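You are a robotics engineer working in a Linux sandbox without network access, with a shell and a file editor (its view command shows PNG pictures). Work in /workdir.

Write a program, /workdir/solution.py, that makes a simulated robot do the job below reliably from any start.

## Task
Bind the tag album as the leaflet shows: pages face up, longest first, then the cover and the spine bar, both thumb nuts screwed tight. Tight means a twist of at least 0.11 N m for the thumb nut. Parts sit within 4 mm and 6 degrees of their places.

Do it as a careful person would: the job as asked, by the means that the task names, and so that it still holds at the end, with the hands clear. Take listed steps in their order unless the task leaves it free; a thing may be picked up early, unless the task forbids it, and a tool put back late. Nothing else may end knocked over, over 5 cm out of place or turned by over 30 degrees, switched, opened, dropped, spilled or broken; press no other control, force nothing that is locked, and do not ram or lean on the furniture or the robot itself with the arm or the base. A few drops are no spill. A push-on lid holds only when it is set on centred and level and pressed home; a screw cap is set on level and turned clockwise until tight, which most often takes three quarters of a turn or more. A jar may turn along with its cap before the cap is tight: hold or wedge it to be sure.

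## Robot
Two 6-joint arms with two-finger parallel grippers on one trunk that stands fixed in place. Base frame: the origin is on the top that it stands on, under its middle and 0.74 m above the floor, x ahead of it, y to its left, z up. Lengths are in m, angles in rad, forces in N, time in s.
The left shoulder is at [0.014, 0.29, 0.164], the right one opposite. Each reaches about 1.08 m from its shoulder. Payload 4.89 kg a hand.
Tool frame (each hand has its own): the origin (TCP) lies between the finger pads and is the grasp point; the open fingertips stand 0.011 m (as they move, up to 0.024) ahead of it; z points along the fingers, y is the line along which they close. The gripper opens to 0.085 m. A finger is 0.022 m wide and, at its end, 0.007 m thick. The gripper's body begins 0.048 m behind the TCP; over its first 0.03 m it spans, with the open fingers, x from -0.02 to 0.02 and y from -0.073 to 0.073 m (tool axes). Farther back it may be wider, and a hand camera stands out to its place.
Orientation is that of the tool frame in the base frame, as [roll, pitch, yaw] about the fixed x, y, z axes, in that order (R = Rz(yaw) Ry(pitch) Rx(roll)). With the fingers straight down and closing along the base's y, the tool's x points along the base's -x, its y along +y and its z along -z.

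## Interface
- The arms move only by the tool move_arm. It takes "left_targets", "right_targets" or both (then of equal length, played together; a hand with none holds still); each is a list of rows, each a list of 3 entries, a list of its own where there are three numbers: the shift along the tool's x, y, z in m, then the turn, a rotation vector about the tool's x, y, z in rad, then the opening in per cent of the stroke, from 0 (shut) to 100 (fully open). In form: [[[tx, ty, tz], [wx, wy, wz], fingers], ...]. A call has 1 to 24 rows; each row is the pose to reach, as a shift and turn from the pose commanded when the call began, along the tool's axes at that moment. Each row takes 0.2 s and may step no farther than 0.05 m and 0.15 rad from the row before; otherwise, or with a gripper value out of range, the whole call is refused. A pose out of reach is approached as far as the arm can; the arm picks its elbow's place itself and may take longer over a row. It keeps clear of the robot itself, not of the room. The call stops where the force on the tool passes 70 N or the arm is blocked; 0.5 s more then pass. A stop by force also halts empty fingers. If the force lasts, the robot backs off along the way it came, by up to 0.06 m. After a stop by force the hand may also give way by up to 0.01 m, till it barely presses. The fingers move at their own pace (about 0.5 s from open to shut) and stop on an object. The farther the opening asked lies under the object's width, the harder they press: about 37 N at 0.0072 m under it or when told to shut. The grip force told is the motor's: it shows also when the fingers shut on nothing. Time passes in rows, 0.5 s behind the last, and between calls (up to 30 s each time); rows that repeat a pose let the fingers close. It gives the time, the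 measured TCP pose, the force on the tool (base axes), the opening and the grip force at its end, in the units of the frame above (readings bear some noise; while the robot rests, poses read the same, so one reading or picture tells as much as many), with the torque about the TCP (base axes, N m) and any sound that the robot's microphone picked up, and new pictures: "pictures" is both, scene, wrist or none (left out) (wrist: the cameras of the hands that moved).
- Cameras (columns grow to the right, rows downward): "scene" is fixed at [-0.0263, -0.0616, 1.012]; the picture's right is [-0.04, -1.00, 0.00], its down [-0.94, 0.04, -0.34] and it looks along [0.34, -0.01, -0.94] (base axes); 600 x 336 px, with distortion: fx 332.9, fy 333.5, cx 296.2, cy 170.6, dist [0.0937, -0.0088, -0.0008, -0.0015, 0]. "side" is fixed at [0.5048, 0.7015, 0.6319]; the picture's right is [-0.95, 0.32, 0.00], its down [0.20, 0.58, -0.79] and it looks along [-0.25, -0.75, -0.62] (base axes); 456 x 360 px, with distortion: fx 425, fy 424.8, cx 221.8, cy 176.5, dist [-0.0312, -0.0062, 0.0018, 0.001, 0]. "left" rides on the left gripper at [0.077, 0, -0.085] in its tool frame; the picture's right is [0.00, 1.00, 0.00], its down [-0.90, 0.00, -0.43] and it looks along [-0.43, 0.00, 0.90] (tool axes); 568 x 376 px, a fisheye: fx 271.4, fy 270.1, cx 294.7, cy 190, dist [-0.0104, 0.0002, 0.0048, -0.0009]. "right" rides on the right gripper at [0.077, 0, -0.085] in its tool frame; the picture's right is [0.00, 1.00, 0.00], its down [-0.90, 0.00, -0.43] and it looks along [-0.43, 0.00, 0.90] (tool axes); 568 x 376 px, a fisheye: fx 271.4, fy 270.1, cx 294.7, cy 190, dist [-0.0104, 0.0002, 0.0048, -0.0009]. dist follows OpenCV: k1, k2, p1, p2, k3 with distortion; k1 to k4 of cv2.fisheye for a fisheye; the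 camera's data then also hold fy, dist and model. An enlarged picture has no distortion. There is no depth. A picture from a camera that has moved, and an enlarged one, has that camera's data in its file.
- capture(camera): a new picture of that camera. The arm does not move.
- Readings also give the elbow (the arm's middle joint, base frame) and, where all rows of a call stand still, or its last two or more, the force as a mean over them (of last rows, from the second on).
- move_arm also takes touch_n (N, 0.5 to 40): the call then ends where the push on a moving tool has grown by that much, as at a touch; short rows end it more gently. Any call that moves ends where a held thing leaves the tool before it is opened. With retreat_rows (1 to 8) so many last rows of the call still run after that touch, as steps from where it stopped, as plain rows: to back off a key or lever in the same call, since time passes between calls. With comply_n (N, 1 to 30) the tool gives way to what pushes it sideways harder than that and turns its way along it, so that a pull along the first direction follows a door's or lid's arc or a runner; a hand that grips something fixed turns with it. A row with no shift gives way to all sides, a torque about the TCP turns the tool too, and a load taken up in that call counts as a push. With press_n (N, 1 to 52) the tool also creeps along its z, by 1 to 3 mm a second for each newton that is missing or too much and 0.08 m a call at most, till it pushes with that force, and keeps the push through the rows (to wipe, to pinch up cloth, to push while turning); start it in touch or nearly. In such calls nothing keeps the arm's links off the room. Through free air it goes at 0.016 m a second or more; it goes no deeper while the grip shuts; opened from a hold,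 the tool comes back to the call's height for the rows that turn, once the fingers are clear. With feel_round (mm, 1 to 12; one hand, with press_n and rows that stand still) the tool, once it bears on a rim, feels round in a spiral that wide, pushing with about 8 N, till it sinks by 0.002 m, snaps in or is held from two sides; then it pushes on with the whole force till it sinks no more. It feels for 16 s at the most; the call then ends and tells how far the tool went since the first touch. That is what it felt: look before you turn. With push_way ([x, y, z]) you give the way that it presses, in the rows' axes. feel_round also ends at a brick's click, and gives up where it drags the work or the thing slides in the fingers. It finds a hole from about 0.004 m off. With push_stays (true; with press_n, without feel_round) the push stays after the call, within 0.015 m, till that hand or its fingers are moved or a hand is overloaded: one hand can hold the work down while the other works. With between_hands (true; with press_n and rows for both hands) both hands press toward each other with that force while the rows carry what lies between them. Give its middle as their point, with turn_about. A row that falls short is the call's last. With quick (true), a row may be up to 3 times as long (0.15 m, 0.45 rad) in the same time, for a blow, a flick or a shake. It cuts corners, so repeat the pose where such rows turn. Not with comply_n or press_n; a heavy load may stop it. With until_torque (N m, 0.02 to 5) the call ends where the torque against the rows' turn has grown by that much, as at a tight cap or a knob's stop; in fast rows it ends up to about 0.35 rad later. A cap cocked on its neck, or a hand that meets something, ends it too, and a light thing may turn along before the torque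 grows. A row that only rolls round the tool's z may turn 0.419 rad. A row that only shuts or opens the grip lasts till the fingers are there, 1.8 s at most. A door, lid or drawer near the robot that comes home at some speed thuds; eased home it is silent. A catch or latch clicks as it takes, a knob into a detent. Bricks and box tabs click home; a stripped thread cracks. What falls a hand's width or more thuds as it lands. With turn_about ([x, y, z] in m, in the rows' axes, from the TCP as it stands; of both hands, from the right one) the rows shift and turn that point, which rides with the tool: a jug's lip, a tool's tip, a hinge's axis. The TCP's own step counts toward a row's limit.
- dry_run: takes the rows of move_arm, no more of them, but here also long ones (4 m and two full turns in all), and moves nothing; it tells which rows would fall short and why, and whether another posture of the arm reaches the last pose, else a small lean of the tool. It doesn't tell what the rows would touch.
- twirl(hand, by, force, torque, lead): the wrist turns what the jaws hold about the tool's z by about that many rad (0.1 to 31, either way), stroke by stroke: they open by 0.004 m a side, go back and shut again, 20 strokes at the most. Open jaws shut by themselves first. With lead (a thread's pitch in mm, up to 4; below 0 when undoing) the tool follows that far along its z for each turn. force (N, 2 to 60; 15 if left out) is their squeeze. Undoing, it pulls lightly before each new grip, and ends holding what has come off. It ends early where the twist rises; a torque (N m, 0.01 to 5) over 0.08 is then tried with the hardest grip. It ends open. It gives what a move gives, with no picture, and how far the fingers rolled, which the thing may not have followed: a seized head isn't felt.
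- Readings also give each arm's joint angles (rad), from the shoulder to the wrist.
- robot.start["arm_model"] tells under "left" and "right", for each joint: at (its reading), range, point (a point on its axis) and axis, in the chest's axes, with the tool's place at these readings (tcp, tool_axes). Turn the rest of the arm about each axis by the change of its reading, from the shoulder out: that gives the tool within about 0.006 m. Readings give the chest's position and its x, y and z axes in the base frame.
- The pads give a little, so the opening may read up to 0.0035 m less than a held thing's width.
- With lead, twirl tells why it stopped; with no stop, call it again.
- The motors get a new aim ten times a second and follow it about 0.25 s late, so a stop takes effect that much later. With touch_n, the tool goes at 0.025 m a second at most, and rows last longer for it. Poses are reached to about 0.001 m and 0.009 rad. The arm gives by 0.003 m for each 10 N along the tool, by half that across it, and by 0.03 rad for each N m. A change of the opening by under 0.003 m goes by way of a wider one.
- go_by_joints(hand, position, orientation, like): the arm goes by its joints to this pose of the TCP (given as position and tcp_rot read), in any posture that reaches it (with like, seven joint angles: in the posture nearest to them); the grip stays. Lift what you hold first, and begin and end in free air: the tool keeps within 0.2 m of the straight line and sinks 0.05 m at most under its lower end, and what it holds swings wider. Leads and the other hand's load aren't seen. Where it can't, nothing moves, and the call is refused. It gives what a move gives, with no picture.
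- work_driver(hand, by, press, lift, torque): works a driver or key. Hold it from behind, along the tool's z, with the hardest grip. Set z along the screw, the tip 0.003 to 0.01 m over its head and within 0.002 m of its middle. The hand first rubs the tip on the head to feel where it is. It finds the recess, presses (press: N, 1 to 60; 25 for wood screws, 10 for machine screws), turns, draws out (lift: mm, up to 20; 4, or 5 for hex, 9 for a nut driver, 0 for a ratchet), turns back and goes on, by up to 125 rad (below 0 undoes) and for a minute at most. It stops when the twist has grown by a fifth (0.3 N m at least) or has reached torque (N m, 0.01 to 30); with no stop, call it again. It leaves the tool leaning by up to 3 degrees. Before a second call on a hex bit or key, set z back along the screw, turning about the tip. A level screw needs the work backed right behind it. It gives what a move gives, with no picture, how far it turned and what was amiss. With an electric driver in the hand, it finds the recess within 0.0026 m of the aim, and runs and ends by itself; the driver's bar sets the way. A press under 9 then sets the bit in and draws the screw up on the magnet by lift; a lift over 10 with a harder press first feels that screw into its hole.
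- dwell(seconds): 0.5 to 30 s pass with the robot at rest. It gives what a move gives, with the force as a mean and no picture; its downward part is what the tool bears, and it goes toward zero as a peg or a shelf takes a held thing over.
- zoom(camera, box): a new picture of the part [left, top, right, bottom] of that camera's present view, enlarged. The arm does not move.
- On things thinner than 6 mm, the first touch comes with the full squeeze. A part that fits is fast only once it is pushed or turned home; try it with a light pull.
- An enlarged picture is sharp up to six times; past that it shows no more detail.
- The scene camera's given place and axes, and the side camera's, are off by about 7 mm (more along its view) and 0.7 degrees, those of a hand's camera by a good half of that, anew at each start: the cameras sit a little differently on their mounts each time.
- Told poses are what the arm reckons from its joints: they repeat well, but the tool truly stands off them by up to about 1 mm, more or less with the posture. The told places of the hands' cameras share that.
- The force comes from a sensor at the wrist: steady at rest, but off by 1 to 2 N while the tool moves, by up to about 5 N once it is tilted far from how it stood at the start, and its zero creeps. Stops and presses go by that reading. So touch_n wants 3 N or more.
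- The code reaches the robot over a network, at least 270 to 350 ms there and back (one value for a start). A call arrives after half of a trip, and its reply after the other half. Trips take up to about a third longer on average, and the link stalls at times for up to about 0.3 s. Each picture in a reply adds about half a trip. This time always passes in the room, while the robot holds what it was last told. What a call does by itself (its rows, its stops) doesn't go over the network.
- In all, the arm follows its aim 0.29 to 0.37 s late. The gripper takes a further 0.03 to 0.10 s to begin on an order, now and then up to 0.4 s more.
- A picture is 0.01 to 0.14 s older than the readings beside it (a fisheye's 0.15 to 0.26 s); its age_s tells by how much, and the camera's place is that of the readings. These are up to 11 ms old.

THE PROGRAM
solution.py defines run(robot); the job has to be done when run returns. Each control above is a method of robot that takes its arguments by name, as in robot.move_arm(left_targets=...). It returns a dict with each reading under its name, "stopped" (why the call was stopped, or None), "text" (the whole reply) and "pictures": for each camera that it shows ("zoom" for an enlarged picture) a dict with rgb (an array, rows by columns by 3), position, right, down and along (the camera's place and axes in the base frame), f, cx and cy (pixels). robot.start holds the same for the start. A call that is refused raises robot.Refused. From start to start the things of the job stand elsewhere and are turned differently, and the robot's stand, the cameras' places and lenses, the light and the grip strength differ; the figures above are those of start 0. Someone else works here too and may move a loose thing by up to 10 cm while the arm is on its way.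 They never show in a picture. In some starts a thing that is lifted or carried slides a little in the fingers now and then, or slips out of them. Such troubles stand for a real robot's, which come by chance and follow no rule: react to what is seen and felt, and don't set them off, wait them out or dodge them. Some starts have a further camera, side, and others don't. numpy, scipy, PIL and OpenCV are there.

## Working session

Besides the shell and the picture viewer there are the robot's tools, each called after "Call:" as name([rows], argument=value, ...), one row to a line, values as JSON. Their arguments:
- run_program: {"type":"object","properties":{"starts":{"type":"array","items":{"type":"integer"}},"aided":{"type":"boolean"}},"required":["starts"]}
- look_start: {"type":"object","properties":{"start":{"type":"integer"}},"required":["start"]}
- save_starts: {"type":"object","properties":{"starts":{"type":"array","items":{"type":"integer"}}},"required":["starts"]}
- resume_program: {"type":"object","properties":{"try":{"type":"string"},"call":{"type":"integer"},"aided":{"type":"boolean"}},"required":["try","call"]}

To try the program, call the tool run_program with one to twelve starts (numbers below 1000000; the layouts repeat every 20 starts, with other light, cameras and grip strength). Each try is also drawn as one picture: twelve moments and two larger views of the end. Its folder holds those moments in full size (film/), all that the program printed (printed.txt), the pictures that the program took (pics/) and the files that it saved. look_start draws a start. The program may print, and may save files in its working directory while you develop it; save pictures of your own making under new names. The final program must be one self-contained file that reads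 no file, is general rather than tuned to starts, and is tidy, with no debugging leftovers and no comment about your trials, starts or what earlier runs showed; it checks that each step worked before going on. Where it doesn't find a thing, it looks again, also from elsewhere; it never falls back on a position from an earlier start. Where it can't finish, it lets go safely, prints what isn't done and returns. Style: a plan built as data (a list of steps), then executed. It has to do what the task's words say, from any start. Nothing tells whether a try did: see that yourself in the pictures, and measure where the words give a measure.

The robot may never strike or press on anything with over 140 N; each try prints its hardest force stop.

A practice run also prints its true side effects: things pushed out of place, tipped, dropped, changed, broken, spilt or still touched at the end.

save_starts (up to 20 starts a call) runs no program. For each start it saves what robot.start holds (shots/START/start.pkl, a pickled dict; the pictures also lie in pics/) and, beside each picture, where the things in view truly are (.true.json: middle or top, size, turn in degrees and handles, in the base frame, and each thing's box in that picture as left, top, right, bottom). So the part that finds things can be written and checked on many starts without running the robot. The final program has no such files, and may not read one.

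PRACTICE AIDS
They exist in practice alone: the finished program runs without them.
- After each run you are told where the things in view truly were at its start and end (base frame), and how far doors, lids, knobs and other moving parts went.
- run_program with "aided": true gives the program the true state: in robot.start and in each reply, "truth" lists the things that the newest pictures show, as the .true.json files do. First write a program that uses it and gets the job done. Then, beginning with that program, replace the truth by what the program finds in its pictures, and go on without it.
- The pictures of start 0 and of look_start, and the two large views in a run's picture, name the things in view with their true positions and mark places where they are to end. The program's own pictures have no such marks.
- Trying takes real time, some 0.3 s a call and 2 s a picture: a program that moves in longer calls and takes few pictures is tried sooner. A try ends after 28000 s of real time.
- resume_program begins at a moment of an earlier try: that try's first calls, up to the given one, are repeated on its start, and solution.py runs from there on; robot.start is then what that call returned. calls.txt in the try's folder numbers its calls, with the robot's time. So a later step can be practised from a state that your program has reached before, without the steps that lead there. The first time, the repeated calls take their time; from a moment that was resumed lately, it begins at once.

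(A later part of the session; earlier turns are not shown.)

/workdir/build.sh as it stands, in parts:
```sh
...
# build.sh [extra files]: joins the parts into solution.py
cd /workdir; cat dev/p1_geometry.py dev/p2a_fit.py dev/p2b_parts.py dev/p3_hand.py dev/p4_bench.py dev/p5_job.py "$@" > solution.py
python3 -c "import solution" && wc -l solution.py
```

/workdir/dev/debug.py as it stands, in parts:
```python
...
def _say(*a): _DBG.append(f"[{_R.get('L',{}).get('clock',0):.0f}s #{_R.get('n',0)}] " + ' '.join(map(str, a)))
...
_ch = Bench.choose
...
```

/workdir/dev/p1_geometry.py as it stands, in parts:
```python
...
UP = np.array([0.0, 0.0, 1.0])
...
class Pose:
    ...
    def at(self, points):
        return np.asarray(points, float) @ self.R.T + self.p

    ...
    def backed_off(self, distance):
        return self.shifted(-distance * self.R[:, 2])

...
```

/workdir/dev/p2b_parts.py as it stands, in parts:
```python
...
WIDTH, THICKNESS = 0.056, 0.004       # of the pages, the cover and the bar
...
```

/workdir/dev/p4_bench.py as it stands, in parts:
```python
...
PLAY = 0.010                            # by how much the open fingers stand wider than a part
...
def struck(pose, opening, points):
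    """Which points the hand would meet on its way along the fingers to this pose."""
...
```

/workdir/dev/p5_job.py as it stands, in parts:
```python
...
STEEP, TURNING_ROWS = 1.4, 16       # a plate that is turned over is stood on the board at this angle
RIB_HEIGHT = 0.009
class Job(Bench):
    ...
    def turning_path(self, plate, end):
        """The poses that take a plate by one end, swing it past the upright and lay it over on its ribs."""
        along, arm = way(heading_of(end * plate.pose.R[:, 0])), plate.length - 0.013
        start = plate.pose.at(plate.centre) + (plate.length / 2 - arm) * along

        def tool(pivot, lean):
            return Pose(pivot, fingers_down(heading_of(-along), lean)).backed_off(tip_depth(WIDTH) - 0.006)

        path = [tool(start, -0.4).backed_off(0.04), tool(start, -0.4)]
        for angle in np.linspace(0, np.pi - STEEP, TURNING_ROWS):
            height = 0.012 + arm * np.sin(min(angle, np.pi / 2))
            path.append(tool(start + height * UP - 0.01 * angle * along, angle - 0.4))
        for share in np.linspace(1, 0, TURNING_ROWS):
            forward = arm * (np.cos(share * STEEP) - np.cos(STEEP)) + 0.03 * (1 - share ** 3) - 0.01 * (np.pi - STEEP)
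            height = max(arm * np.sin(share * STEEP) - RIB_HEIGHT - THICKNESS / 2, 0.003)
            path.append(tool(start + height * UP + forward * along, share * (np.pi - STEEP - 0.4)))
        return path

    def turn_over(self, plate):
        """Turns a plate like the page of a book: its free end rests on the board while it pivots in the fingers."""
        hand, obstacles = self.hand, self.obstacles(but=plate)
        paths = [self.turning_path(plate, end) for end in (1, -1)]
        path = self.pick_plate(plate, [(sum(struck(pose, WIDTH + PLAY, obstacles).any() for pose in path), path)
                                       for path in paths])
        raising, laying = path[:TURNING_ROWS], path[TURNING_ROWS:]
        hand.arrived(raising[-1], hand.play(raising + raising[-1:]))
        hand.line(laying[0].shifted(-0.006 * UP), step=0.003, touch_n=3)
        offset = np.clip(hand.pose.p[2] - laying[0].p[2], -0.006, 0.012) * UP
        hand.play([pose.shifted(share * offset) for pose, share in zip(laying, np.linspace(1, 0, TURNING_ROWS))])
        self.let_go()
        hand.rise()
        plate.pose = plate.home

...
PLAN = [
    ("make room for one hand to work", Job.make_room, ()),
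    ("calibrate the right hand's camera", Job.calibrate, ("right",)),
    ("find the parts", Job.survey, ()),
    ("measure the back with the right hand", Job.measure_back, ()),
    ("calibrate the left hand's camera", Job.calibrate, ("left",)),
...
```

Call:
run_program(starts=[0,16], aided=true)

```text
start 0: the program ran to its end; ended at 246 s after 143 calls; force stops 0; side effects: none; picture: runs/021_start0/film.png
truly, at the start (base frame, m): album page middle [0.205, -0.17, 0.019], turned -90.0 degrees; album page middle [0.305, 0.26, 0.019], turned -90.0 degrees; album page middle [0.405, -0.17, 0.019], turned -90.0 degrees; album page middle [0.205, 0.26, 0.019], turned -90.0 degrees; album page middle [0.305, -0.17, 0.019], turned -90.0 degrees; album page middle [0.405, 0.26, 0.019], turned -90.0 degrees; album cover middle [0.39, 0.045, 0.019], turned -90.0 degrees; spine bar middle [0.195, 0.095, 0.019], turned 0.0 degrees; thumb nut middle [0.057, 0.08, 0.007], turned 95.0 degrees; thumb nut middle [0.221, -0.05, 0.015], turned 7.0 degrees; tag album leaflet middle [0.57, 0.045, 0.133], turned -90.0 degrees; orange paper pad middle [0.585, -0.47, 0.013], turned -89.0 degrees; green paper pad middle [0.585, -0.3, 0.008], turned -89.0 degrees; white paper pad middle [0.585, 0.39, 0.015], turned -91.0 degrees; tag album board middle [0.305, 0.045, 0.009], turned -90.0 degrees; album back middle [0.275, 0.045, 0.031], turned -90.0 degrees
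truly, at the end (base frame, m): album page middle [0.205, -0.17, 0.019], turned -90.0 degrees; album page middle [0.305, 0.26, 0.019], turned -90.0 degrees; album page middle [0.405, -0.17, 0.019], turned -90.0 degrees; album page middle [0.205, 0.26, 0.019], turned -90.0 degrees; album page middle [0.306, -0.165, 0.019], turned -90.0 degrees; album page middle [0.405, 0.26, 0.019], turned -90.0 degrees; album cover middle [0.391, 0.09, 0.017], turned -90.0 degrees; spine bar middle [0.195, 0.095, 0.019], turned 0.0 degrees; thumb nut middle [0.057, 0.08, 0.007], turned 95.0 degrees; thumb nut middle [0.221, -0.05, 0.015], turned 7.0 degrees; album back middle [0.275, 0.045, 0.031], turned -90.0 degrees; tag album board middle [0.305, 0.045, 0.009], turned -90.0 degrees; white paper pad middle [0.585, 0.39, 0.015], turned -91.0 degrees; tag album leaflet middle [0.567, 0.045, 0.133], turned -90.0 degrees; blue paper pad middle [0.585, 0.56, 0.011], turned -91.0 degrees
[227s #129] trouble (flip 1): the 149 mm page is out of the right hand's reach
[234s #136] trouble (flip 1): the 149 mm page is out of the right hand's reach
[234s #136] NOT DONE: flip 1
[237s #141] trouble (flip 1): the 149 mm page is out of the right hand's reach
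[244s #148] trouble (flip 1): the 149 mm page is out of the right hand's reach
last: [244s #148] trouble (flip 1): the 149 mm page is out of the right hand's reach

start 16: the program ran to its end; ended at 227 s after 138 calls; force stops 0; side effects: none; picture: runs/021_start16/film.png
truly, at the start (base frame, m): album page middle [0.255, -0.12, 0.019], turned -90.0 degrees; album page middle [0.355, 0.31, 0.019], turned -90.0 degrees; album page middle [0.455, -0.12, 0.019], turned -90.0 degrees; album page middle [0.255, 0.31, 0.019], turned -90.0 degrees; album page middle [0.355, -0.12, 0.019], turned -90.0 degrees; album page middle [0.455, 0.31, 0.019], turned -90.0 degrees; album cover middle [0.44, 0.095, 0.019], turned -90.0 degrees; spine bar middle [0.245, 0.145, 0.019], turned 0.0 degrees; thumb nut middle [0.377, -0.215, 0.015], turned 97.0 degrees; thumb nut middle [0.199, 0.327, 0.015], turned 152.0 degrees; tag album leaflet middle [0.62, 0.095, 0.133], turned -90.0 degrees; orange paper pad middle [0.635, -0.42, 0.013], turned -89.0 degrees; green paper pad middle [0.635, -0.25, 0.008], turned -89.0 degrees; white paper pad middle [0.635, 0.44, 0.015], turned -91.0 degrees; tag album board middle [0.355, 0.095, 0.009], turned -90.0 degrees; album back middle [0.325, 0.095, 0.031], turned -90.0 degrees
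truly, at the end (base frame, m): album page middle [0.255, -0.12, 0.019], turned -90.0 degrees; album page middle [0.355, 0.31, 0.019], turned -90.0 degrees; album page middle [0.455, -0.12, 0.019], turned -90.0 degrees; album page middle [0.255, 0.31, 0.019], turned -90.0 degrees; album page middle [0.359, -0.119, 0.019], turned -90.0 degrees; album page middle [0.455, 0.31, 0.019], turned -90.0 degrees; album cover middle [0.443, 0.146, 0.016], turned -90.0 degrees; spine bar middle [0.245, 0.145, 0.019], turned 0.0 degrees; thumb nut middle [0.377, -0.215, 0.015], turned 97.0 degrees; thumb nut middle [0.199, 0.327, 0.015], turned 152.0 degrees; album back middle [0.325, 0.095, 0.031], turned -90.0 degrees; tag album board middle [0.355, 0.095, 0.009], turned -90.0 degrees; white paper pad middle [0.635, 0.44, 0.015], turned -91.0 degrees; tag album leaflet middle [0.62, 0.095, 0.133], turned -90.0 degrees; blue paper pad middle [0.635, 0.61, 0.011], turned -91.0 degrees
[210s #124] trouble (flip 1): the 149 mm page is out of the right hand's reach
[216s #131] trouble (flip 1): the 149 mm page is out of the right hand's reach
[216s #131] NOT DONE: flip 1
[219s #136] trouble (flip 1): the 149 mm page is out of the right hand's reach
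[226s #143] trouble (flip 1): the 149 mm page is out of the right hand's reach
last: [226s #143] trouble (flip 1): the 149 mm page is out of the right hand's reach
```

```bash
cd /workdir; for s in 0 16; do echo == $s; grep -vE "view_album|note_nuts|calib|done" runs/021_start$s/dbg.txt | cut -c1-170 | sed -n '4,40p'; done
```

```text
== 0
[90s #61] grip tcp [ 305.4 -220.1   30.8] hd -89.7 tilt 156.9 w 0.0561 F 22.3 held [-86.9  -0.   48.6] hd -179.8 tilt 156.8
[98s #63] STOP move_arm stopped in row 11 (right hand): TOUCH  [ 0.3052 -0.2193  0.1152] w 0.0561
[104s #65] let_go tcp [ 305.3 -113.5   35.8] hd -89.8 tilt 179.9 held [-86.9  -0.   48.6] hd -179.8 tilt 156.8
[105s #66] turn_over 
[111s #69] pic15 the 119 mm page [ 305.7 -192.    16.4] hd -89.7 tilt 180.0 sup 0.91 err [ 0.4  0.4 -0.6] true yaw 90.0 tilt 180
[121s #75] grip tcp [305.6 -92.9  30.6] hd 90.5 tilt 157.2 w 0.0561 F 22.3 held [-85.8  -0.7  51.5] hd -179.9 tilt 22.8
[128s #77] STOP move_arm stopped in row 10 (right hand): TOUCH  [ 0.3051 -0.0934  0.1172] w 0.0561
[135s #79] let_go tcp [ 305.7 -198.9   36.5] hd 90.1 tilt 179.6 held [-85.8  -0.7  51.5] hd -179.9 tilt 22.8
[136s #80] turn_over 
[138s #83] pic16 the 119 mm page [ 305.4 -116.2   20.3] hd 90.2 tilt 0.2 sup 0.92 err [-0.4  1.4 -0.6] true yaw -90.0 tilt 0
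[142s #86] pic17 the cover [389.8  83.8  20.2] hd 90.1 tilt 0.2 sup 0.94 err [-0.1  0.9 -0.7] true yaw -90.0 tilt 0
[158s #93] grip tcp [390.3   3.4  31.3] hd -90.1 tilt 156.7 w 0.0561 F 21.9 held [-69.4   0.5  42. ] hd 179.9 tilt 156.5
[165s #95] STOP move_arm stopped in row 11 (right hand): TOUCH  [0.3903 0.0049 0.0968] w 0.0561
[171s #97] let_go tcp [389.3  94.   35.4] hd -90.0 tilt 179.9 held [-69.4   0.5  42. ] hd 179.9 tilt 156.5
[172s #98] turn_over 
[180s #102] pic18 the cover [390.2  31.6  16.2] hd -89.9 tilt 179.9 sup 0.87 err [ 0.1  0.4 -0.8] true yaw 90.0 tilt 180
[180s #104] choose: tried 2 [390.  117.1  34.7] hd -89.9 tilt 180.0
[195s #110] grip tcp [390.   27.6  30.9] hd -89.9 tilt 157.1 w 0.0561 F 28.9 held [ 2.  -0.2 15.1] hd -0.0 tilt 22.9
[203s #112] STOP move_arm stopped in row 11 (right hand): TOUCH  [0.3905 0.0283 0.0966] w 0.0561
[209s #114] let_go tcp [390.7 117.9  37.4] hd -90.0 tilt 179.2 held [ 2.  -0.2 15.1] hd -0.0 tilt 22.9
[210s #115] turn_over 
[217s #118] pic19 the cover None sup 0.99 
[220s #121] pic20 the cover [390.1 128.7  12.8] hd 90.1 tilt 9.2 sup 0.94 err [-0.9  1.  -0.2] true yaw -90.0 tilt 8
[223s #124] pic21 the cover [390.5 128.7  13. ] hd 90.2 tilt 8.2 sup 0.93 err [-0.4  1.  -0.6] true yaw -90.0 tilt 8
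[227s #127] pic22 the 149 mm page [304.7 324.   20.6] hd 90.1 tilt 0.1 sup 0.97 err [-0.2  1.5 -0.4] true yaw -90.0 tilt 0
[227s #129] choose: tried 2 None
[227s #129] trouble (flip 1): the 149 mm page is out of the right hand's reach
[234s #134] pic24 the 149 mm page [304.9 324.4  20.9] hd 90.1 tilt 0.1 sup 0.96 err [-0.   1.8 -0.2] true yaw -90.0 tilt 0
[234s #136] choose: tried 2 None
[234s #136] trouble (flip 1): the 149 mm page is out of the right hand's reach
[234s #136] NOT DONE: flip 1
[237s #139] pic25 the 149 mm page [304.8 324.3  20.8] hd 90.1 tilt 0.2 sup 0.97 err [-0.1  1.8 -0.3] true yaw -90.0 tilt 0
[237s #141] choose: tried 2 None
[237s #141] trouble (flip 1): the 149 mm page is out of the right hand's reach
[244s #146] pic27 the 149 mm page [304.9 324.2  20.9] hd 90.1 tilt 0.2 sup 0.97 err [ 0.   1.7 -0.2] true yaw -90.0 tilt 0
[244s #148] choose: tried 2 None
[244s #148] trouble (flip 1): the 149 mm page is out of the right hand's reach
== 16
[79s #56] grip tcp [ 357.2 -171.6   30.9] hd -89.7 tilt 157.2 w 0.0563 F 20.1 held [-87.8   0.6  49.1] hd -179.9 tilt 157.1
[86s #58] STOP move_arm stopped in row 9 (right hand): TOUCH l [ 0.3567 -0.1706  0.1189] w 0.0563
[92s #60] let_go tcp [357.  -65.2  36.9] hd -89.7 tilt 179.9 held [-87.8   0.6  49.1] hd -179.9 tilt 157.1
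[94s #61] turn_over 
[100s #64] pic15 the 120 mm page [ 358.6 -143.9   16. ] hd -89.5 tilt 179.8 sup 0.89 err [ 1.1 -0.1 -1. ] true yaw 90.0 tilt 180
[109s #70] grip tcp [357.5 -43.8  30.7] hd 90.5 tilt 157.1 w 0.056 F 19.4 held [-86.5   0.3  52.4] hd 180.0 tilt 22.8
[116s #72] STOP move_arm stopped in row 10 (right hand): TOUCH  [ 0.3576 -0.0448  0.1182] w 0.056
[123s #74] let_go tcp [ 359.5 -150.    37.6] hd 90.6 tilt 179.4 held [-86.5   0.3  52.4] hd 180.0 tilt 22.8
[124s #75] turn_over 
[126s #78] pic16 the 120 mm page [360.4 -70.9  20.1] hd 90.5 tilt 0.2 sup 0.90 err [ 1.9  0.3 -0.9] true yaw -90.0 tilt 0
[129s #81] pic17 the cover [441.1 133.4  19.7] hd 90.1 tilt 0.2 sup 0.93 err [ 1.2  0.7 -1.2] true yaw -90.0 tilt 0
[144s #88] grip tcp [441.1  53.6  30.8] hd -89.7 tilt 157.1 w 0.056 F 19.4 held [-69.2  -0.3  41.3] hd -179.9 tilt 156.9
[152s #90] STOP move_arm stopped in row 10 (right hand): TOUCH  [0.4413 0.0548 0.098 ] w 0.056
[158s #92] let_go tcp [441.  143.   37.6] hd -89.6 tilt 179.5 held [-69.2  -0.3  41.3] hd -179.9 tilt 156.9
[159s #93] turn_over 
[166s #97] pic18 the cover [442.4  85.9  16.2] hd -89.6 tilt 179.9 sup 0.86 err [ 1.1  0.6 -0.8] true yaw 90.0 tilt 180
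[166s #99] choose: tried 2 [441.8 171.1  34.7] hd -89.6 tilt 180.0
[181s #105] grip tcp [441.7  81.7  30.8] hd -89.7 tilt 157.1 w 0.056 F 22.8 held [ 1.8 -0.7 15.1] hd -0.1 tilt 23.0
[188s #107] STOP move_arm stopped in row 10 (right hand): TOUCH  [0.4422 0.0825 0.0974] w 0.056
[194s #109] let_go tcp [442.2 171.4  34.7] hd -89.5 tilt 179.9 held [ 1.8 -0.7 15.1] hd -0.1 tilt 23.0
[195s #110] turn_over 
[201s #113] pic19 the cover None sup 0.99 
[204s #116] pic20 the cover [443.1 184.9  12.5] hd 90.3 tilt 8.3 sup 0.96 err [ 0.3  1.3 -0. ] true yaw -90.0 tilt 7
[206s #119] pic21 the cover [443.4 184.8  12.6] hd 90.4 tilt 7.4 sup 0.90 err [ 0.6  1.2 -0.6] true yaw -90.0 tilt 7
[210s #122] pic22 the 149 mm page [355.6 373.5  20.4] hd 90.2 tilt 0.2 sup 0.96 err [ 0.8  1.  -0.7] true yaw -90.0 tilt 0
[210s #124] choose: tried 2 None
[210s #124] trouble (flip 1): the 149 mm page is out of the right hand's reach
[216s #129] pic24 the 149 mm page [355.5 373.7  20.4] hd 90.2 tilt 0.2 sup 0.96 err [ 0.7  1.2 -0.7] true yaw -90.0 tilt 0
[216s #131] choose: tried 2 None
[216s #131] trouble (flip 1): the 149 mm page is out of the right hand's reach
[216s #131] NOT DONE: flip 1
[219s #134] pic25 the 149 mm page [355.4 373.8  20.3] hd 90.2 tilt 0.2 sup 0.96 err [ 0.6  1.3 -0.7] true yaw -90.0 tilt 0
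[219s #136] choose: tried 2 None
[219s #136] trouble (flip 1): the 149 mm page is out of the right hand's reach
[226s #141] pic27 the 149 mm page [355.7 373.8  20.7] hd 90.2 tilt 0.1 sup 0.96 err [ 0.9  1.3 -0.4] true yaw -90.0 tilt 0
[226s #143] choose: tried 2 None
[226s #143] trouble (flip 1): the 149 mm page is out of the right hand's reach
```

View /workdir/runs/021_start0/film.png

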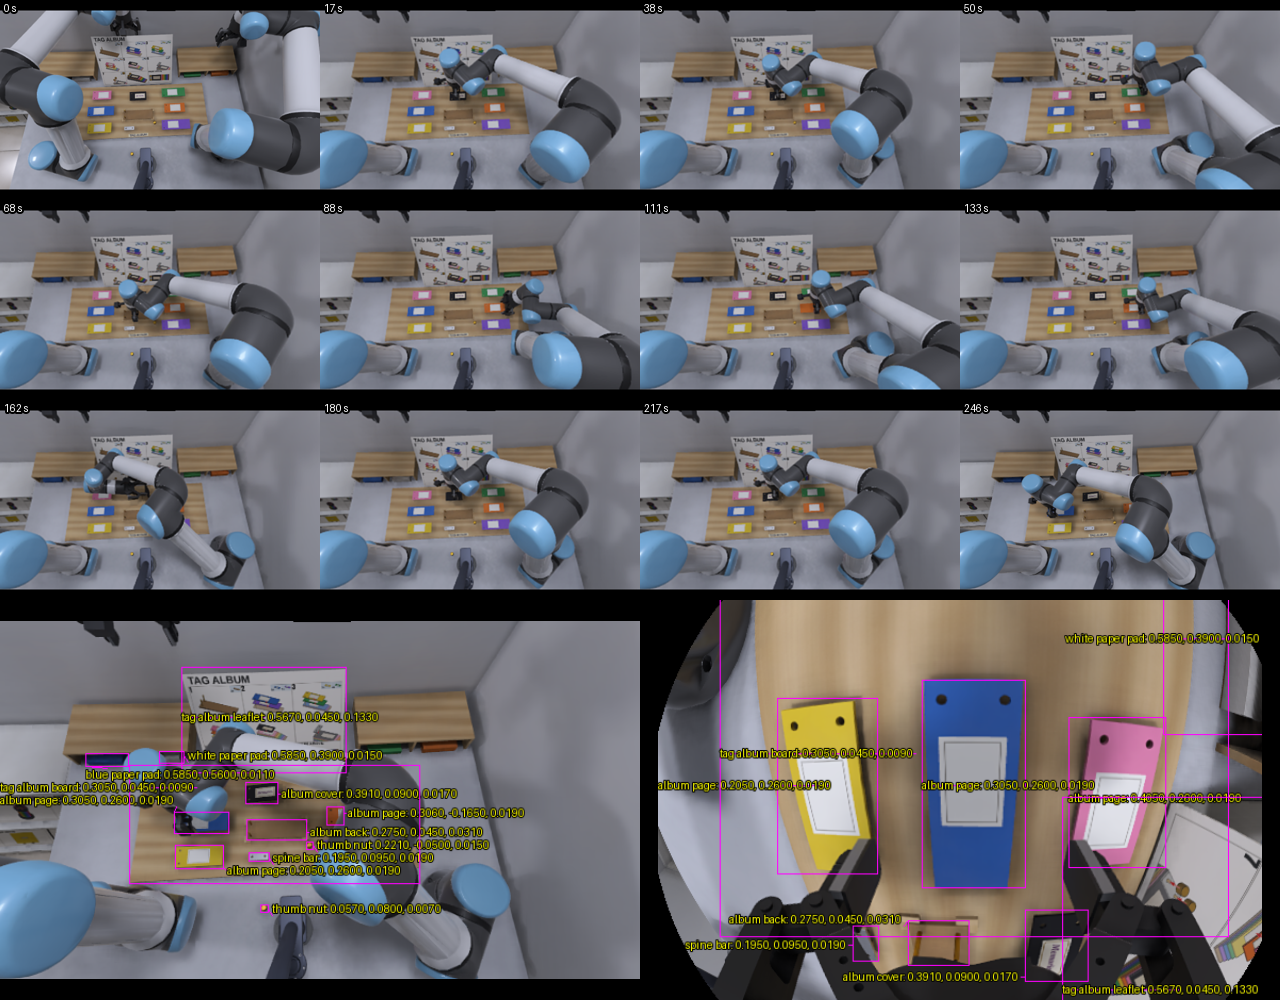

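```bash
cd /workdir && cat > dev/ed.py <<'E'
def sub(path, start, end, new):
    s=open(path).read(); i=s.index(start); j=s.index(end,i)
    open(path,'w').write(s[:i]+new+s[j:])
def rep(path, old, new):
    s=open(path).read(); assert s.count(old)==1,(old,s.count(old)); open(path,'w').write(s.replace(old,new))
G='dev/p1_geometry.py'; F='dev/p2a_fit.py'; P='dev/p2b_parts.py'; H='dev/p3_hand.py'; J='dev/p5_job.py'; B='dev/p4_bench.py'; D='dev/debug.py'
E
python3 - <<'E'
exec(open('dev/ed.py').read())
sub(J,"        path = [tool(start, -0.4).backed_off","    def turn_over",'''        finish = plate.home.at(plate.centre) + (plate.length / 2 - 0.023) * along
        raising, laying = [], []
        for share in np.linspace(1, 0, TURNING_ROWS):     # the free end is dragged a little, never pushed
            behind = arm * (1 - np.cos(share * STEEP)) + 0.03 * share ** 3
            height = max(arm * np.sin(share * STEEP) - RIB_HEIGHT - THICKNESS / 2, 0.003)
            laying.append((finish - behind * along + height * UP, share * (np.pi - STEEP - 0.4)))
        for share in np.linspace(0, 1, TURNING_ROWS):
            angle = share * (np.pi - STEEP)
            height = 0.012 + arm * np.sin(min(angle, np.pi / 2))
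            raising.append((start + share * (laying[0][0] - start) * [1, 1, 0] + height * UP, angle - 0.4))
        return [tool(start, -0.4).backed_off(0.04), tool(start, -0.4)] + [tool(*row) for row in raising + laying]

''')
E
cat > dev/x_feas.py <<'E'

def _feas(job):
    out = []
    obstacles = {}
    for plate in job.plates[:-1]:
        ob = job.obstacles(but=plate); r = ''
        for end in (1, -1):
            path = job.turning_path(plate, end)
            hit = int(sum(struck(pose, WIDTH + PLAY, ob).any() for pose in path))
            room = all(map(job.hand.has_room, path))
            r += ('Y' if _ch(job, [(0, path)], WIDTH + PLAY, but=plate) else 'n' if room else 'r') + (str(hit) if hit else '') + ' '
        out.append(f'{plate.length*1000:.0f}:{r}')
    _say('FEAS', job.hand.name, *out)
PLAN.insert(6, ('feas', _feas, ())); PLAN.insert(4, ('feas', _feas, ()))
E
./build.sh dev/debug.py dev/x_feas.py; grep "tag album board" truth.txt | awk '{print NR-1, $4, $5}' | tr '\n' ';'
```

```text
1729 solution.py
0 [0.305, 0.045,;1 [0.355, 0.095,;2 [0.355, 0.045,;3 [0.355, 0.095,;4 [0.355, 0.095,;5 [0.355, 0.095,;6 [0.355, 0.095,;7 [0.355, 0.095,;8 [0.355, 0.095,;9 [0.305, 0.045,;10 [0.355, 0.095,;11 [0.355, 0.095,;12 [0.355, 0.095,;13 [0.355, 0.095,;14 [0.355, 0.095,;15 [0.305, 0.095,;16 [0.355, 0.095,;17 [0.355, -0.005,;18 [0.355, 0.095,;19 [0.355, 0.095,;
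```

Call:
run_program(starts=[0,6,9,15,16,5,12,7,3,4], aided=true)

```text
start 0: the program ran to its end; ended at 917 s after 433 calls; force stops 0; side effects: none; picture: runs/022_start0/film.png
truly, at the start (base frame, m): album page middle [0.205, -0.17, 0.019], turned -90.0 degrees; album page middle [0.305, 0.26, 0.019], turned -90.0 degrees; album page middle [0.405, -0.17, 0.019], turned -90.0 degrees; album page middle [0.205, 0.26, 0.019], turned -90.0 degrees; album page middle [0.305, -0.17, 0.019], turned -90.0 degrees; album page middle [0.405, 0.26, 0.019], turned -90.0 degrees; album cover middle [0.39, 0.045, 0.019], turned -90.0 degrees; spine bar middle [0.195, 0.095, 0.019], turned 0.0 degrees; thumb nut middle [0.057, 0.08, 0.007], turned 95.0 degrees; thumb nut middle [0.221, -0.05, 0.015], turned 7.0 degrees; tag album leaflet middle [0.57, 0.045, 0.133], turned -90.0 degrees; orange paper pad middle [0.585, -0.47, 0.013], turned -89.0 degrees; green paper pad middle [0.585, -0.3, 0.008], turned -89.0 degrees; white paper pad middle [0.585, 0.39, 0.015], turned -91.0 degrees; tag album board middle [0.305, 0.045, 0.009], turned -90.0 degrees; album back middle [0.275, 0.045, 0.031], turned -90.0 degrees
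truly, at the end (base frame, m): album page middle [0.276, 0.05, 0.016], turned -90.0 degrees; album page middle [0.275, 0.055, 0.02], turned -90.0 degrees; album page middle [0.275, 0.061, 0.024], turned -90.0 degrees; album page middle [0.275, 0.065, 0.028], turned -90.0 degrees; album page middle [0.275, 0.07, 0.032], turned -90.0 degrees; album page middle [0.275, 0.075, 0.036], turned -90.0 degrees; album cover middle [0.275, 0.08, 0.04], turned -90.0 degrees; spine bar middle [0.275, 0.118, 0.044], turned -90.0 degrees; thumb nut middle [0.257, 0.119, 0.053], turned -71.0 degrees; thumb nut middle [0.293, 0.119, 0.053], turned -19.0 degrees; green paper pad middle [0.585, -0.3, 0.008], turned -89.0 degrees; tag album leaflet middle [0.567, 0.045, 0.133], turned -90.0 degrees; tag album board middle [0.305, 0.045, 0.009], turned -90.0 degrees; album back middle [0.275, 0.046, 0.031], turned -90.0 degrees; orange paper pad middle [0.585, -0.47, 0.013], turned -89.0 degrees
last: [917s #416] done: take the hand away

start 6: the program ran to its end; ended at 929 s after 427 calls; force stops 0; side effects: none; picture: runs/022_start6/film.png
truly, at the start (base frame, m): album page middle [0.255, -0.12, 0.019], turned -90.0 degrees; album page middle [0.355, 0.31, 0.019], turned -90.0 degrees; album page middle [0.455, -0.12, 0.019], turned -90.0 degrees; album page middle [0.255, 0.31, 0.019], turned -90.0 degrees; album page middle [0.355, -0.12, 0.019], turned -90.0 degrees; album page middle [0.455, 0.31, 0.019], turned -90.0 degrees; album cover middle [0.44, 0.095, 0.019], turned -90.0 degrees; spine bar middle [0.245, 0.145, 0.019], turned 0.0 degrees; thumb nut middle [0.156, 0.169, 0.007], turned -85.0 degrees; thumb nut middle [0.185, -0.011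, 0.01], turned -40.0 degrees; green paper pad middle [0.635, -0.25, 0.008], turned -90.0 degrees; tag album leaflet middle [0.62, 0.095, 0.133], turned -90.0 degrees; orange paper pad middle [0.635, -0.42, 0.013], turned -89.0 degrees; tag album board middle [0.355, 0.095, 0.009], turned -90.0 degrees; white paper pad middle [0.635, 0.44, 0.015], turned -91.0 degrees; album back middle [0.325, 0.095, 0.031], turned -90.0 degrees
truly, at the end (base frame, m): album page middle [0.326, 0.099, 0.016], turned -90.0 degrees; album page middle [0.326, 0.104, 0.02], turned -90.0 degrees; album page middle [0.326, 0.109, 0.024], turned -90.0 degrees; album page middle [0.326, 0.114, 0.028], turned -90.0 degrees; album page middle [0.326, 0.119, 0.032], turned -90.0 degrees; album page middle [0.326, 0.124, 0.036], turned -90.0 degrees; album cover middle [0.325, 0.129, 0.04], turned -90.0 degrees; spine bar middle [0.325, 0.167, 0.044], turned -90.0 degrees; thumb nut middle [0.308, 0.167, 0.053], turned -128.0 degrees; thumb nut middle [0.344, 0.167, 0.053], turned 80.0 degrees; green paper pad middle [0.635, -0.25, 0.008], turned -90.0 degrees; album back middle [0.326, 0.094, 0.031], turned -90.0 degrees; tag album board middle [0.355, 0.094, 0.009], turned -90.0 degrees; tag album leaflet middle [0.62, 0.095, 0.133], turned -90.0 degrees; orange paper pad middle [0.635, -0.42, 0.013], turned -89.0 degrees
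last: [929s #410] done: take the hand away

start 9: the program ran to its end; ended at 960 s after 444 calls; force stops 0; side effects: none; picture: runs/022_start9/film.png
truly, at the start (base frame, m): album page middle [0.205, -0.17, 0.019], turned -90.0 degrees; album page middle [0.305, 0.26, 0.019], turned -90.0 degrees; album page middle [0.405, -0.17, 0.019], turned -90.0 degrees; album page middle [0.205, 0.26, 0.019], turned -90.0 degrees; album page middle [0.305, -0.17, 0.019], turned -90.0 degrees; album page middle [0.405, 0.26, 0.019], turned -90.0 degrees; album cover middle [0.39, 0.045, 0.019], turned -90.0 degrees; spine bar middle [0.195, 0.095, 0.019], turned 0.0 degrees; thumb nut middle [0.248, 0.166, 0.015], turned -37.0 degrees; thumb nut middle [0.089, 0.009, 0.007], turned -154.0 degrees; tag album leaflet middle [0.572, 0.029, 0.133], turned -90.0 degrees; green paper pad middle [0.585, -0.3, 0.008], turned -89.0 degrees; orange paper pad middle [0.585, -0.47, 0.013], turned -89.0 degrees; white paper pad middle [0.585, 0.39, 0.015], turned -91.0 degrees; tag album board middle [0.305, 0.045, 0.009], turned -90.0 degrees; album back middle [0.275, 0.045, 0.031], turned -90.0 degrees
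truly, at the end (base frame, m): album page middle [0.275, 0.05, 0.016], turned -90.0 degrees; album page middle [0.276, 0.054, 0.02], turned -90.0 degrees; album page middle [0.275, 0.06, 0.024], turned -90.0 degrees; album page middle [0.275, 0.064, 0.028], turned -91.0 degrees; album page middle [0.275, 0.07, 0.032], turned -90.0 degrees; album page middle [0.276, 0.075, 0.036], turned -90.0 degrees; album cover middle [0.276, 0.08, 0.04], turned -90.0 degrees; spine bar middle [0.276, 0.118, 0.044], turned -90.0 degrees; thumb nut middle [0.294, 0.117, 0.053], turned -75.0 degrees; thumb nut middle [0.258, 0.118, 0.053], turned -72.0 degrees; tag album leaflet middle [0.572, 0.029, 0.133], turned -90.0 degrees; green paper pad middle [0.585, -0.3, 0.008], turned -89.0 degrees; tag album board middle [0.305, 0.045, 0.009], turned -90.0 degrees; album back middle [0.275, 0.045, 0.031], turned -90.0 degrees; orange paper pad middle [0.585, -0.47, 0.013], turned -89.0 degrees
last: [960s #427] done: take the hand away

start 15: the program ran to its end; ended at 1003 s after 486 calls; force stops 0; side effects: none; picture: runs/022_start15/film.png
truly, at the start (base frame, m): album page middle [0.205, -0.12, 0.019], turned -90.0 degrees; album page middle [0.305, 0.31, 0.019], turned -90.0 degrees; album page middle [0.405, -0.12, 0.019], turned -90.0 degrees; album page middle [0.205, 0.31, 0.019], turned -90.0 degrees; album page middle [0.305, -0.12, 0.019], turned -90.0 degrees; album page middle [0.405, 0.31, 0.019], turned -90.0 degrees; album cover middle [0.39, 0.095, 0.019], turned -90.0 degrees; spine bar middle [0.195, 0.145, 0.019], turned 0.0 degrees; thumb nut middle [0.131, 0.177, 0.009], turned -130.0 degrees; thumb nut middle [0.095,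 0.105, 0.007], turned 31.0 degrees; orange paper pad middle [0.585, -0.42, 0.013], turned -89.0 degrees; tag album leaflet middle [0.57, 0.095, 0.133], turned -90.0 degrees; green paper pad middle [0.585, -0.25, 0.008], turned -89.0 degrees; white paper pad middle [0.585, 0.44, 0.015], turned -91.0 degrees; blue paper pad middle [0.585, 0.61, 0.011], turned -91.0 degrees; tag album board middle [0.305, 0.095, 0.009], turned -90.0 degrees
truly, at the end (base frame, m): album page middle [0.274, 0.1, 0.016], turned -90.0 degrees; album page middle [0.275, 0.105, 0.02], turned -90.0 degrees; album page middle [0.274, 0.11, 0.024], turned -90.0 degrees; album page middle [0.273, 0.115, 0.028], turned -90.0 degrees; album page middle [0.273, 0.121, 0.032], turned -91.0 degrees; album page middle [0.273, 0.125, 0.036], turned -91.0 degrees; album cover middle [0.273, 0.131, 0.04], turned -91.0 degrees; spine bar middle [0.274, 0.169, 0.044], turned -91.0 degrees; thumb nut middle [0.292, 0.168, 0.053], turned 69.0 degrees; thumb nut middle [0.256, 0.168, 0.053], turned -1.0 degrees; green paper pad middle [0.585, -0.25, 0.008], turned -89.0 degrees; tag album leaflet middle [0.57, 0.095, 0.133], turned -90.0 degrees; orange paper pad middle [0.585, -0.42, 0.013], turned -89.0 degrees; tag album board middle [0.305, 0.095, 0.009], turned -90.0 degrees; album back middle [0.274, 0.095, 0.031], turned -90.0 degrees
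last: [1003s #468] done: take the hand away

start 16: the program ran to its end; ended at 807 s after 379 calls; force stops 0; side effects: none; picture: runs/022_start16/film.png
truly, at the start (base frame, m): album page middle [0.255, -0.12, 0.019], turned -90.0 degrees; album page middle [0.355, 0.31, 0.019], turned -90.0 degrees; album page middle [0.455, -0.12, 0.019], turned -90.0 degrees; album page middle [0.255, 0.31, 0.019], turned -90.0 degrees; album page middle [0.355, -0.12, 0.019], turned -90.0 degrees; album page middle [0.455, 0.31, 0.019], turned -90.0 degrees; album cover middle [0.44, 0.095, 0.019], turned -90.0 degrees; spine bar middle [0.245, 0.145, 0.019], turned 0.0 degrees; thumb nut middle [0.377, -0.215, 0.015], turned 97.0 degrees; thumb nut middle [0.199, 0.327, 0.015], turned 152.0 degrees; tag album leaflet middle [0.62, 0.095, 0.133], turned -90.0 degrees; orange paper pad middle [0.635, -0.42, 0.013], turned -89.0 degrees; green paper pad middle [0.635, -0.25, 0.008], turned -89.0 degrees; white paper pad middle [0.635, 0.44, 0.015], turned -91.0 degrees; tag album board middle [0.355, 0.095, 0.009], turned -90.0 degrees; album back middle [0.325, 0.095, 0.031], turned -90.0 degrees
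truly, at the end (base frame, m): album page middle [0.326, 0.101, 0.016], turned -90.0 degrees; album page middle [0.326, 0.106, 0.02], turned -90.0 degrees; album page middle [0.327, 0.11, 0.024], turned -89.0 degrees; album page middle [0.327, 0.116, 0.028], turned -89.0 degrees; album page middle [0.327, 0.121, 0.032], turned -89.0 degrees; album page middle [0.327, 0.126, 0.036], turned -89.0 degrees; album cover middle [0.327, 0.131, 0.04], turned -89.0 degrees; spine bar middle [0.326, 0.169, 0.044], turned -89.0 degrees; thumb nut middle [0.344, 0.168, 0.053], turned 67.0 degrees; thumb nut middle [0.308, 0.169, 0.053], turned 111.0 degrees; green paper pad middle [0.635, -0.25, 0.008], turned -89.0 degrees; tag album board middle [0.355, 0.095, 0.009], turned -90.0 degrees; album back middle [0.325, 0.096, 0.031], turned -90.0 degrees; tag album leaflet middle [0.62, 0.095, 0.133], turned -90.0 degrees; orange paper pad middle [0.635, -0.42, 0.013], turned -89.0 degrees
last: [806s #362] done: take the hand away

start 5: the program ran to its end; ended at 852 s after 386 calls; force stops 0; side effects: none; picture: runs/022_start5/film.png
truly, at the start (base frame, m): album page middle [0.255, -0.12, 0.019], turned -90.0 degrees; album page middle [0.355, 0.31, 0.019], turned -90.0 degrees; album page middle [0.455, -0.12, 0.019], turned -90.0 degrees; album page middle [0.255, 0.31, 0.019], turned -90.0 degrees; album page middle [0.355, -0.12, 0.019], turned -90.0 degrees; album page middle [0.455, 0.31, 0.019], turned -90.0 degrees; album cover middle [0.44, 0.095, 0.019], turned -90.0 degrees; spine bar middle [0.245, 0.145, 0.019], turned 0.0 degrees; thumb nut middle [0.171, -0.082, 0.007], turned 146.0 degrees; thumb nut middle [0.388, 0.004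, 0.015], turned 62.0 degrees; tag album leaflet middle [0.62, 0.095, 0.133], turned -90.0 degrees; green paper pad middle [0.635, -0.25, 0.008], turned -89.0 degrees; orange paper pad middle [0.635, -0.42, 0.013], turned -89.0 degrees; white paper pad middle [0.635, 0.44, 0.015], turned -91.0 degrees; tag album board middle [0.355, 0.095, 0.009], turned -90.0 degrees; album back middle [0.325, 0.095, 0.031], turned -90.0 degrees
truly, at the end (base frame, m): album page middle [0.325, 0.101, 0.016], turned -90.0 degrees; album page middle [0.325, 0.106, 0.02], turned -90.0 degrees; album page middle [0.325, 0.111, 0.024], turned -90.0 degrees; album page middle [0.325, 0.116, 0.028], turned -90.0 degrees; album page middle [0.325, 0.121, 0.032], turned -90.0 degrees; album page middle [0.325, 0.126, 0.036], turned -91.0 degrees; album cover middle [0.325, 0.131, 0.04], turned -91.0 degrees; spine bar middle [0.325, 0.169, 0.044], turned -91.0 degrees; thumb nut middle [0.307, 0.169, 0.053], turned 150.0 degrees; thumb nut middle [0.343, 0.169, 0.053], turned 22.0 degrees; green paper pad middle [0.635, -0.25, 0.008], turned -89.0 degrees; tag album board middle [0.355, 0.095, 0.009], turned -90.0 degrees; album back middle [0.325, 0.096, 0.031], turned -90.0 degrees; tag album leaflet middle [0.62, 0.095, 0.133], turned -90.0 degrees; orange paper pad middle [0.635, -0.42, 0.013], turned -89.0 degrees
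last: [851s #369] done: take the hand away

start 12: the program ran to its end; ended at 874 s after 402 calls; force stops 0; side effects: none; picture: runs/022_start12/film.png
truly, at the start (base frame, m): album page middle [0.255, -0.12, 0.019], turned -90.0 degrees; album page middle [0.355, 0.31, 0.019], turned -90.0 degrees; album page middle [0.455, -0.12, 0.019], turned -90.0 degrees; album page middle [0.255, 0.31, 0.019], turned -90.0 degrees; album page middle [0.355, -0.12, 0.019], turned -90.0 degrees; album page middle [0.455, 0.31, 0.019], turned -90.0 degrees; album cover middle [0.44, 0.095, 0.019], turned -90.0 degrees; spine bar middle [0.245, 0.145, 0.019], turned 0.0 degrees; thumb nut middle [0.186, -0.164, 0.007], turned -58.0 degrees; thumb nut middle [0.157, 0.118, 0.007], turned -158.0 degrees; tag album leaflet middle [0.62, 0.095, 0.133], turned -90.0 degrees; green paper pad middle [0.635, -0.25, 0.008], turned -90.0 degrees; orange paper pad middle [0.635, -0.42, 0.013], turned -89.0 degrees; white paper pad middle [0.635, 0.44, 0.015], turned -91.0 degrees; tag album board middle [0.355, 0.095, 0.009], turned -90.0 degrees; album back middle [0.325, 0.095, 0.031], turned -90.0 degrees
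truly, at the end (base frame, m): album page middle [0.326, 0.101, 0.016], turned -90.0 degrees; album page middle [0.326, 0.106, 0.02], turned -90.0 degrees; album page middle [0.327, 0.111, 0.024], turned -90.0 degrees; album page middle [0.326, 0.116, 0.028], turned -90.0 degrees; album page middle [0.325, 0.121, 0.032], turned -90.0 degrees; album page middle [0.326, 0.126, 0.036], turned -90.0 degrees; album cover middle [0.326, 0.131, 0.04], turned -90.0 degrees; spine bar middle [0.326, 0.169, 0.044], turned -90.0 degrees; thumb nut middle [0.344, 0.169, 0.053], turned -62.0 degrees; thumb nut middle [0.308, 0.169, 0.053], turned 165.0 degrees; green paper pad middle [0.635, -0.25, 0.008], turned -90.0 degrees; tag album board middle [0.355, 0.095, 0.009], turned -90.0 degrees; album back middle [0.325, 0.096, 0.031], turned -90.0 degrees; tag album leaflet middle [0.62, 0.095, 0.133], turned -90.0 degrees; orange paper pad middle [0.635, -0.42, 0.013], turned -89.0 degrees
last: [874s #385] done: take the hand away

start 7: the program ran to its end; ended at 933 s after 427 calls; force stops 0; side effects: none; picture: runs/022_start7/film.png
truly, at the start (base frame, m): album page middle [0.255, -0.12, 0.019], turned -90.0 degrees; album page middle [0.355, 0.31, 0.019], turned -90.0 degrees; album page middle [0.455, -0.12, 0.019], turned -90.0 degrees; album page middle [0.255, 0.31, 0.019], turned -90.0 degrees; album page middle [0.355, -0.12, 0.019], turned -90.0 degrees; album page middle [0.455, 0.31, 0.019], turned -90.0 degrees; album cover middle [0.44, 0.095, 0.019], turned -90.0 degrees; spine bar middle [0.245, 0.145, 0.019], turned 0.0 degrees; thumb nut middle [0.165, -0.098, 0.007], turned -172.0 degrees; thumb nut middle [0.368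, -0.018, 0.015], turned 1.0 degrees; tag album leaflet middle [0.62, 0.095, 0.133], turned -90.0 degrees; green paper pad middle [0.635, -0.25, 0.008], turned -89.0 degrees; orange paper pad middle [0.635, -0.42, 0.013], turned -89.0 degrees; tag album board middle [0.355, 0.095, 0.009], turned -90.0 degrees; album back middle [0.325, 0.095, 0.031], turned -90.0 degrees; white paper pad middle [0.635, 0.44, 0.015], turned -91.0 degrees
truly, at the end (base frame, m): album page middle [0.326, 0.101, 0.016], turned -90.0 degrees; album page middle [0.326, 0.106, 0.02], turned -90.0 degrees; album page middle [0.326, 0.111, 0.024], turned -90.0 degrees; album page middle [0.326, 0.116, 0.028], turned -90.0 degrees; album page middle [0.327, 0.121, 0.032], turned -89.0 degrees; album page middle [0.327, 0.126, 0.036], turned -89.0 degrees; album cover middle [0.327, 0.131, 0.04], turned -89.0 degrees; spine bar middle [0.326, 0.169, 0.044], turned -89.0 degrees; thumb nut middle [0.308, 0.169, 0.053], turned -160.0 degrees; thumb nut middle [0.344, 0.169, 0.053], turned 3.0 degrees; green paper pad middle [0.635, -0.25, 0.008], turned -89.0 degrees; tag album board middle [0.355, 0.095, 0.009], turned -90.0 degrees; album back middle [0.325, 0.096, 0.031], turned -90.0 degrees; tag album leaflet middle [0.62, 0.095, 0.133], turned -90.0 degrees; orange paper pad middle [0.635, -0.42, 0.013], turned -89.0 degrees
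[375s #239] trouble (screw the first nut tight): the nut is no longer where it was
last: [933s #410] done: take the hand away

start 3: the program ran to its end; ended at 878 s after 398 calls; force stops 0; side effects: none; picture: runs/022_start3/film.png
truly, at the start (base frame, m): album page middle [0.255, -0.12, 0.019], turned -90.0 degrees; album page middle [0.355, 0.31, 0.019], turned -90.0 degrees; album page middle [0.455, -0.12, 0.019], turned -90.0 degrees; album page middle [0.255, 0.31, 0.019], turned -90.0 degrees; album page middle [0.355, -0.12, 0.019], turned -90.0 degrees; album page middle [0.455, 0.31, 0.019], turned -90.0 degrees; album cover middle [0.44, 0.095, 0.019], turned -90.0 degrees; spine bar middle [0.245, 0.145, 0.019], turned 0.0 degrees; thumb nut middle [0.382, 0.074, 0.015], turned -52.0 degrees; thumb nut middle [0.166, 0.039, 0.007], turned 175.0 degrees; tag album leaflet middle [0.62, 0.095, 0.133], turned -90.0 degrees; orange paper pad middle [0.635, -0.42, 0.013], turned -89.0 degrees; green paper pad middle [0.635, -0.25, 0.008], turned -89.0 degrees; tag album board middle [0.355, 0.095, 0.009], turned -90.0 degrees; album back middle [0.325, 0.095, 0.031], turned -90.0 degrees; white paper pad middle [0.635, 0.44, 0.015], turned -91.0 degrees
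truly, at the end (base frame, m): album page middle [0.325, 0.099, 0.016], turned -90.0 degrees; album page middle [0.326, 0.104, 0.02], turned -90.0 degrees; album page middle [0.326, 0.109, 0.024], turned -90.0 degrees; album page middle [0.326, 0.114, 0.028], turned -90.0 degrees; album page middle [0.326, 0.119, 0.032], turned -90.0 degrees; album page middle [0.326, 0.124, 0.036], turned -90.0 degrees; album cover middle [0.326, 0.129, 0.04], turned -90.0 degrees; spine bar middle [0.326, 0.167, 0.044], turned -90.0 degrees; thumb nut middle [0.308, 0.168, 0.053], turned -92.0 degrees; thumb nut middle [0.344, 0.167, 0.053], turned 135.0 degrees; green paper pad middle [0.635, -0.25, 0.008], turned -89.0 degrees; tag album board middle [0.355, 0.095, 0.009], turned -90.0 degrees; album back middle [0.325, 0.095, 0.031], turned -90.0 degrees; tag album leaflet middle [0.62, 0.095, 0.133], turned -90.0 degrees; orange paper pad middle [0.635, -0.42, 0.013], turned -89.0 degrees
last: [878s #381] done: take the hand away

start 4: the program ran to its end; ended at 485 s after 364 calls; force stops 0; side effects: none; picture: runs/022_start4/film.png
truly, at the start (base frame, m): album page middle [0.255, -0.12, 0.019], turned -90.0 degrees; album page middle [0.355, 0.31, 0.019], turned -90.0 degrees; album page middle [0.455, -0.12, 0.019], turned -90.0 degrees; album page middle [0.255, 0.31, 0.019], turned -90.0 degrees; album page middle [0.355, -0.12, 0.019], turned -90.0 degrees; album page middle [0.455, 0.31, 0.019], turned -90.0 degrees; album cover middle [0.44, 0.095, 0.019], turned -90.0 degrees; spine bar middle [0.245, 0.145, 0.019], turned 0.0 degrees; thumb nut middle [0.146, 0.087, 0.007], turned -102.0 degrees; thumb nut middle [0.213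, 0.053, 0.015], turned 6.0 degrees; tag album leaflet middle [0.62, 0.095, 0.133], turned -90.0 degrees; green paper pad middle [0.635, -0.25, 0.008], turned -90.0 degrees; orange paper pad middle [0.635, -0.42, 0.013], turned -89.0 degrees; tag album board middle [0.355, 0.095, 0.009], turned -90.0 degrees; album back middle [0.325, 0.095, 0.031], turned -90.0 degrees; white paper pad middle [0.635, 0.44, 0.015], turned -91.0 degrees
truly, at the end (base frame, m): album page middle [0.255, -0.12, 0.019], turned -90.0 degrees; album page middle [0.355, 0.31, 0.019], turned -90.0 degrees; album page middle [0.455, -0.12, 0.019], turned -90.0 degrees; album page middle [0.255, 0.31, 0.019], turned -90.0 degrees; album page middle [0.355, -0.12, 0.019], turned -90.0 degrees; album page middle [0.455, 0.31, 0.019], turned -90.0 degrees; album cover middle [0.44, 0.095, 0.019], turned -90.0 degrees; spine bar middle [0.245, 0.145, 0.019], turned 0.0 degrees; thumb nut middle [0.146, 0.087, 0.007], turned -102.0 degrees; thumb nut middle [0.213, 0.053, 0.015], turned 6.0 degrees; green paper pad middle [0.635, -0.25, 0.008], turned -90.0 degrees; tag album board middle [0.355, 0.095, 0.009], turned -90.0 degrees; album back middle [0.325, 0.095, 0.031], turned -90.0 degrees; tag album leaflet middle [0.62, 0.095, 0.133], turned -90.0 degrees; orange paper pad middle [0.635, -0.42, 0.013], turned -89.0 degrees
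[88s #66] trouble (find the parts): not all parts are to be found
[128s #99] trouble (find the parts): not all parts are to be found
[170s #132] trouble (find the parts): not all parts are to be found
[211s #165] trouble (find the parts): not all parts are to be found
[255s #198] trouble (find the parts): not all parts are to be found
[300s #231] trouble (find the parts): not all parts are to be found
[345s #264] trouble (find the parts): not all parts are to be found
[389s #297] trouble (find the parts): not all parts are to be found
[434s #330] trouble (find the parts): not all parts are to be found
[478s #363] trouble (find the parts): not all parts are to be found
[478s #363] NOT DONE: find the parts; measure the back with the right hand; feas; calibrate the left hand's camera; measure the back with the left hand; feas; p
last: [485s #364] done: take the hand away
```

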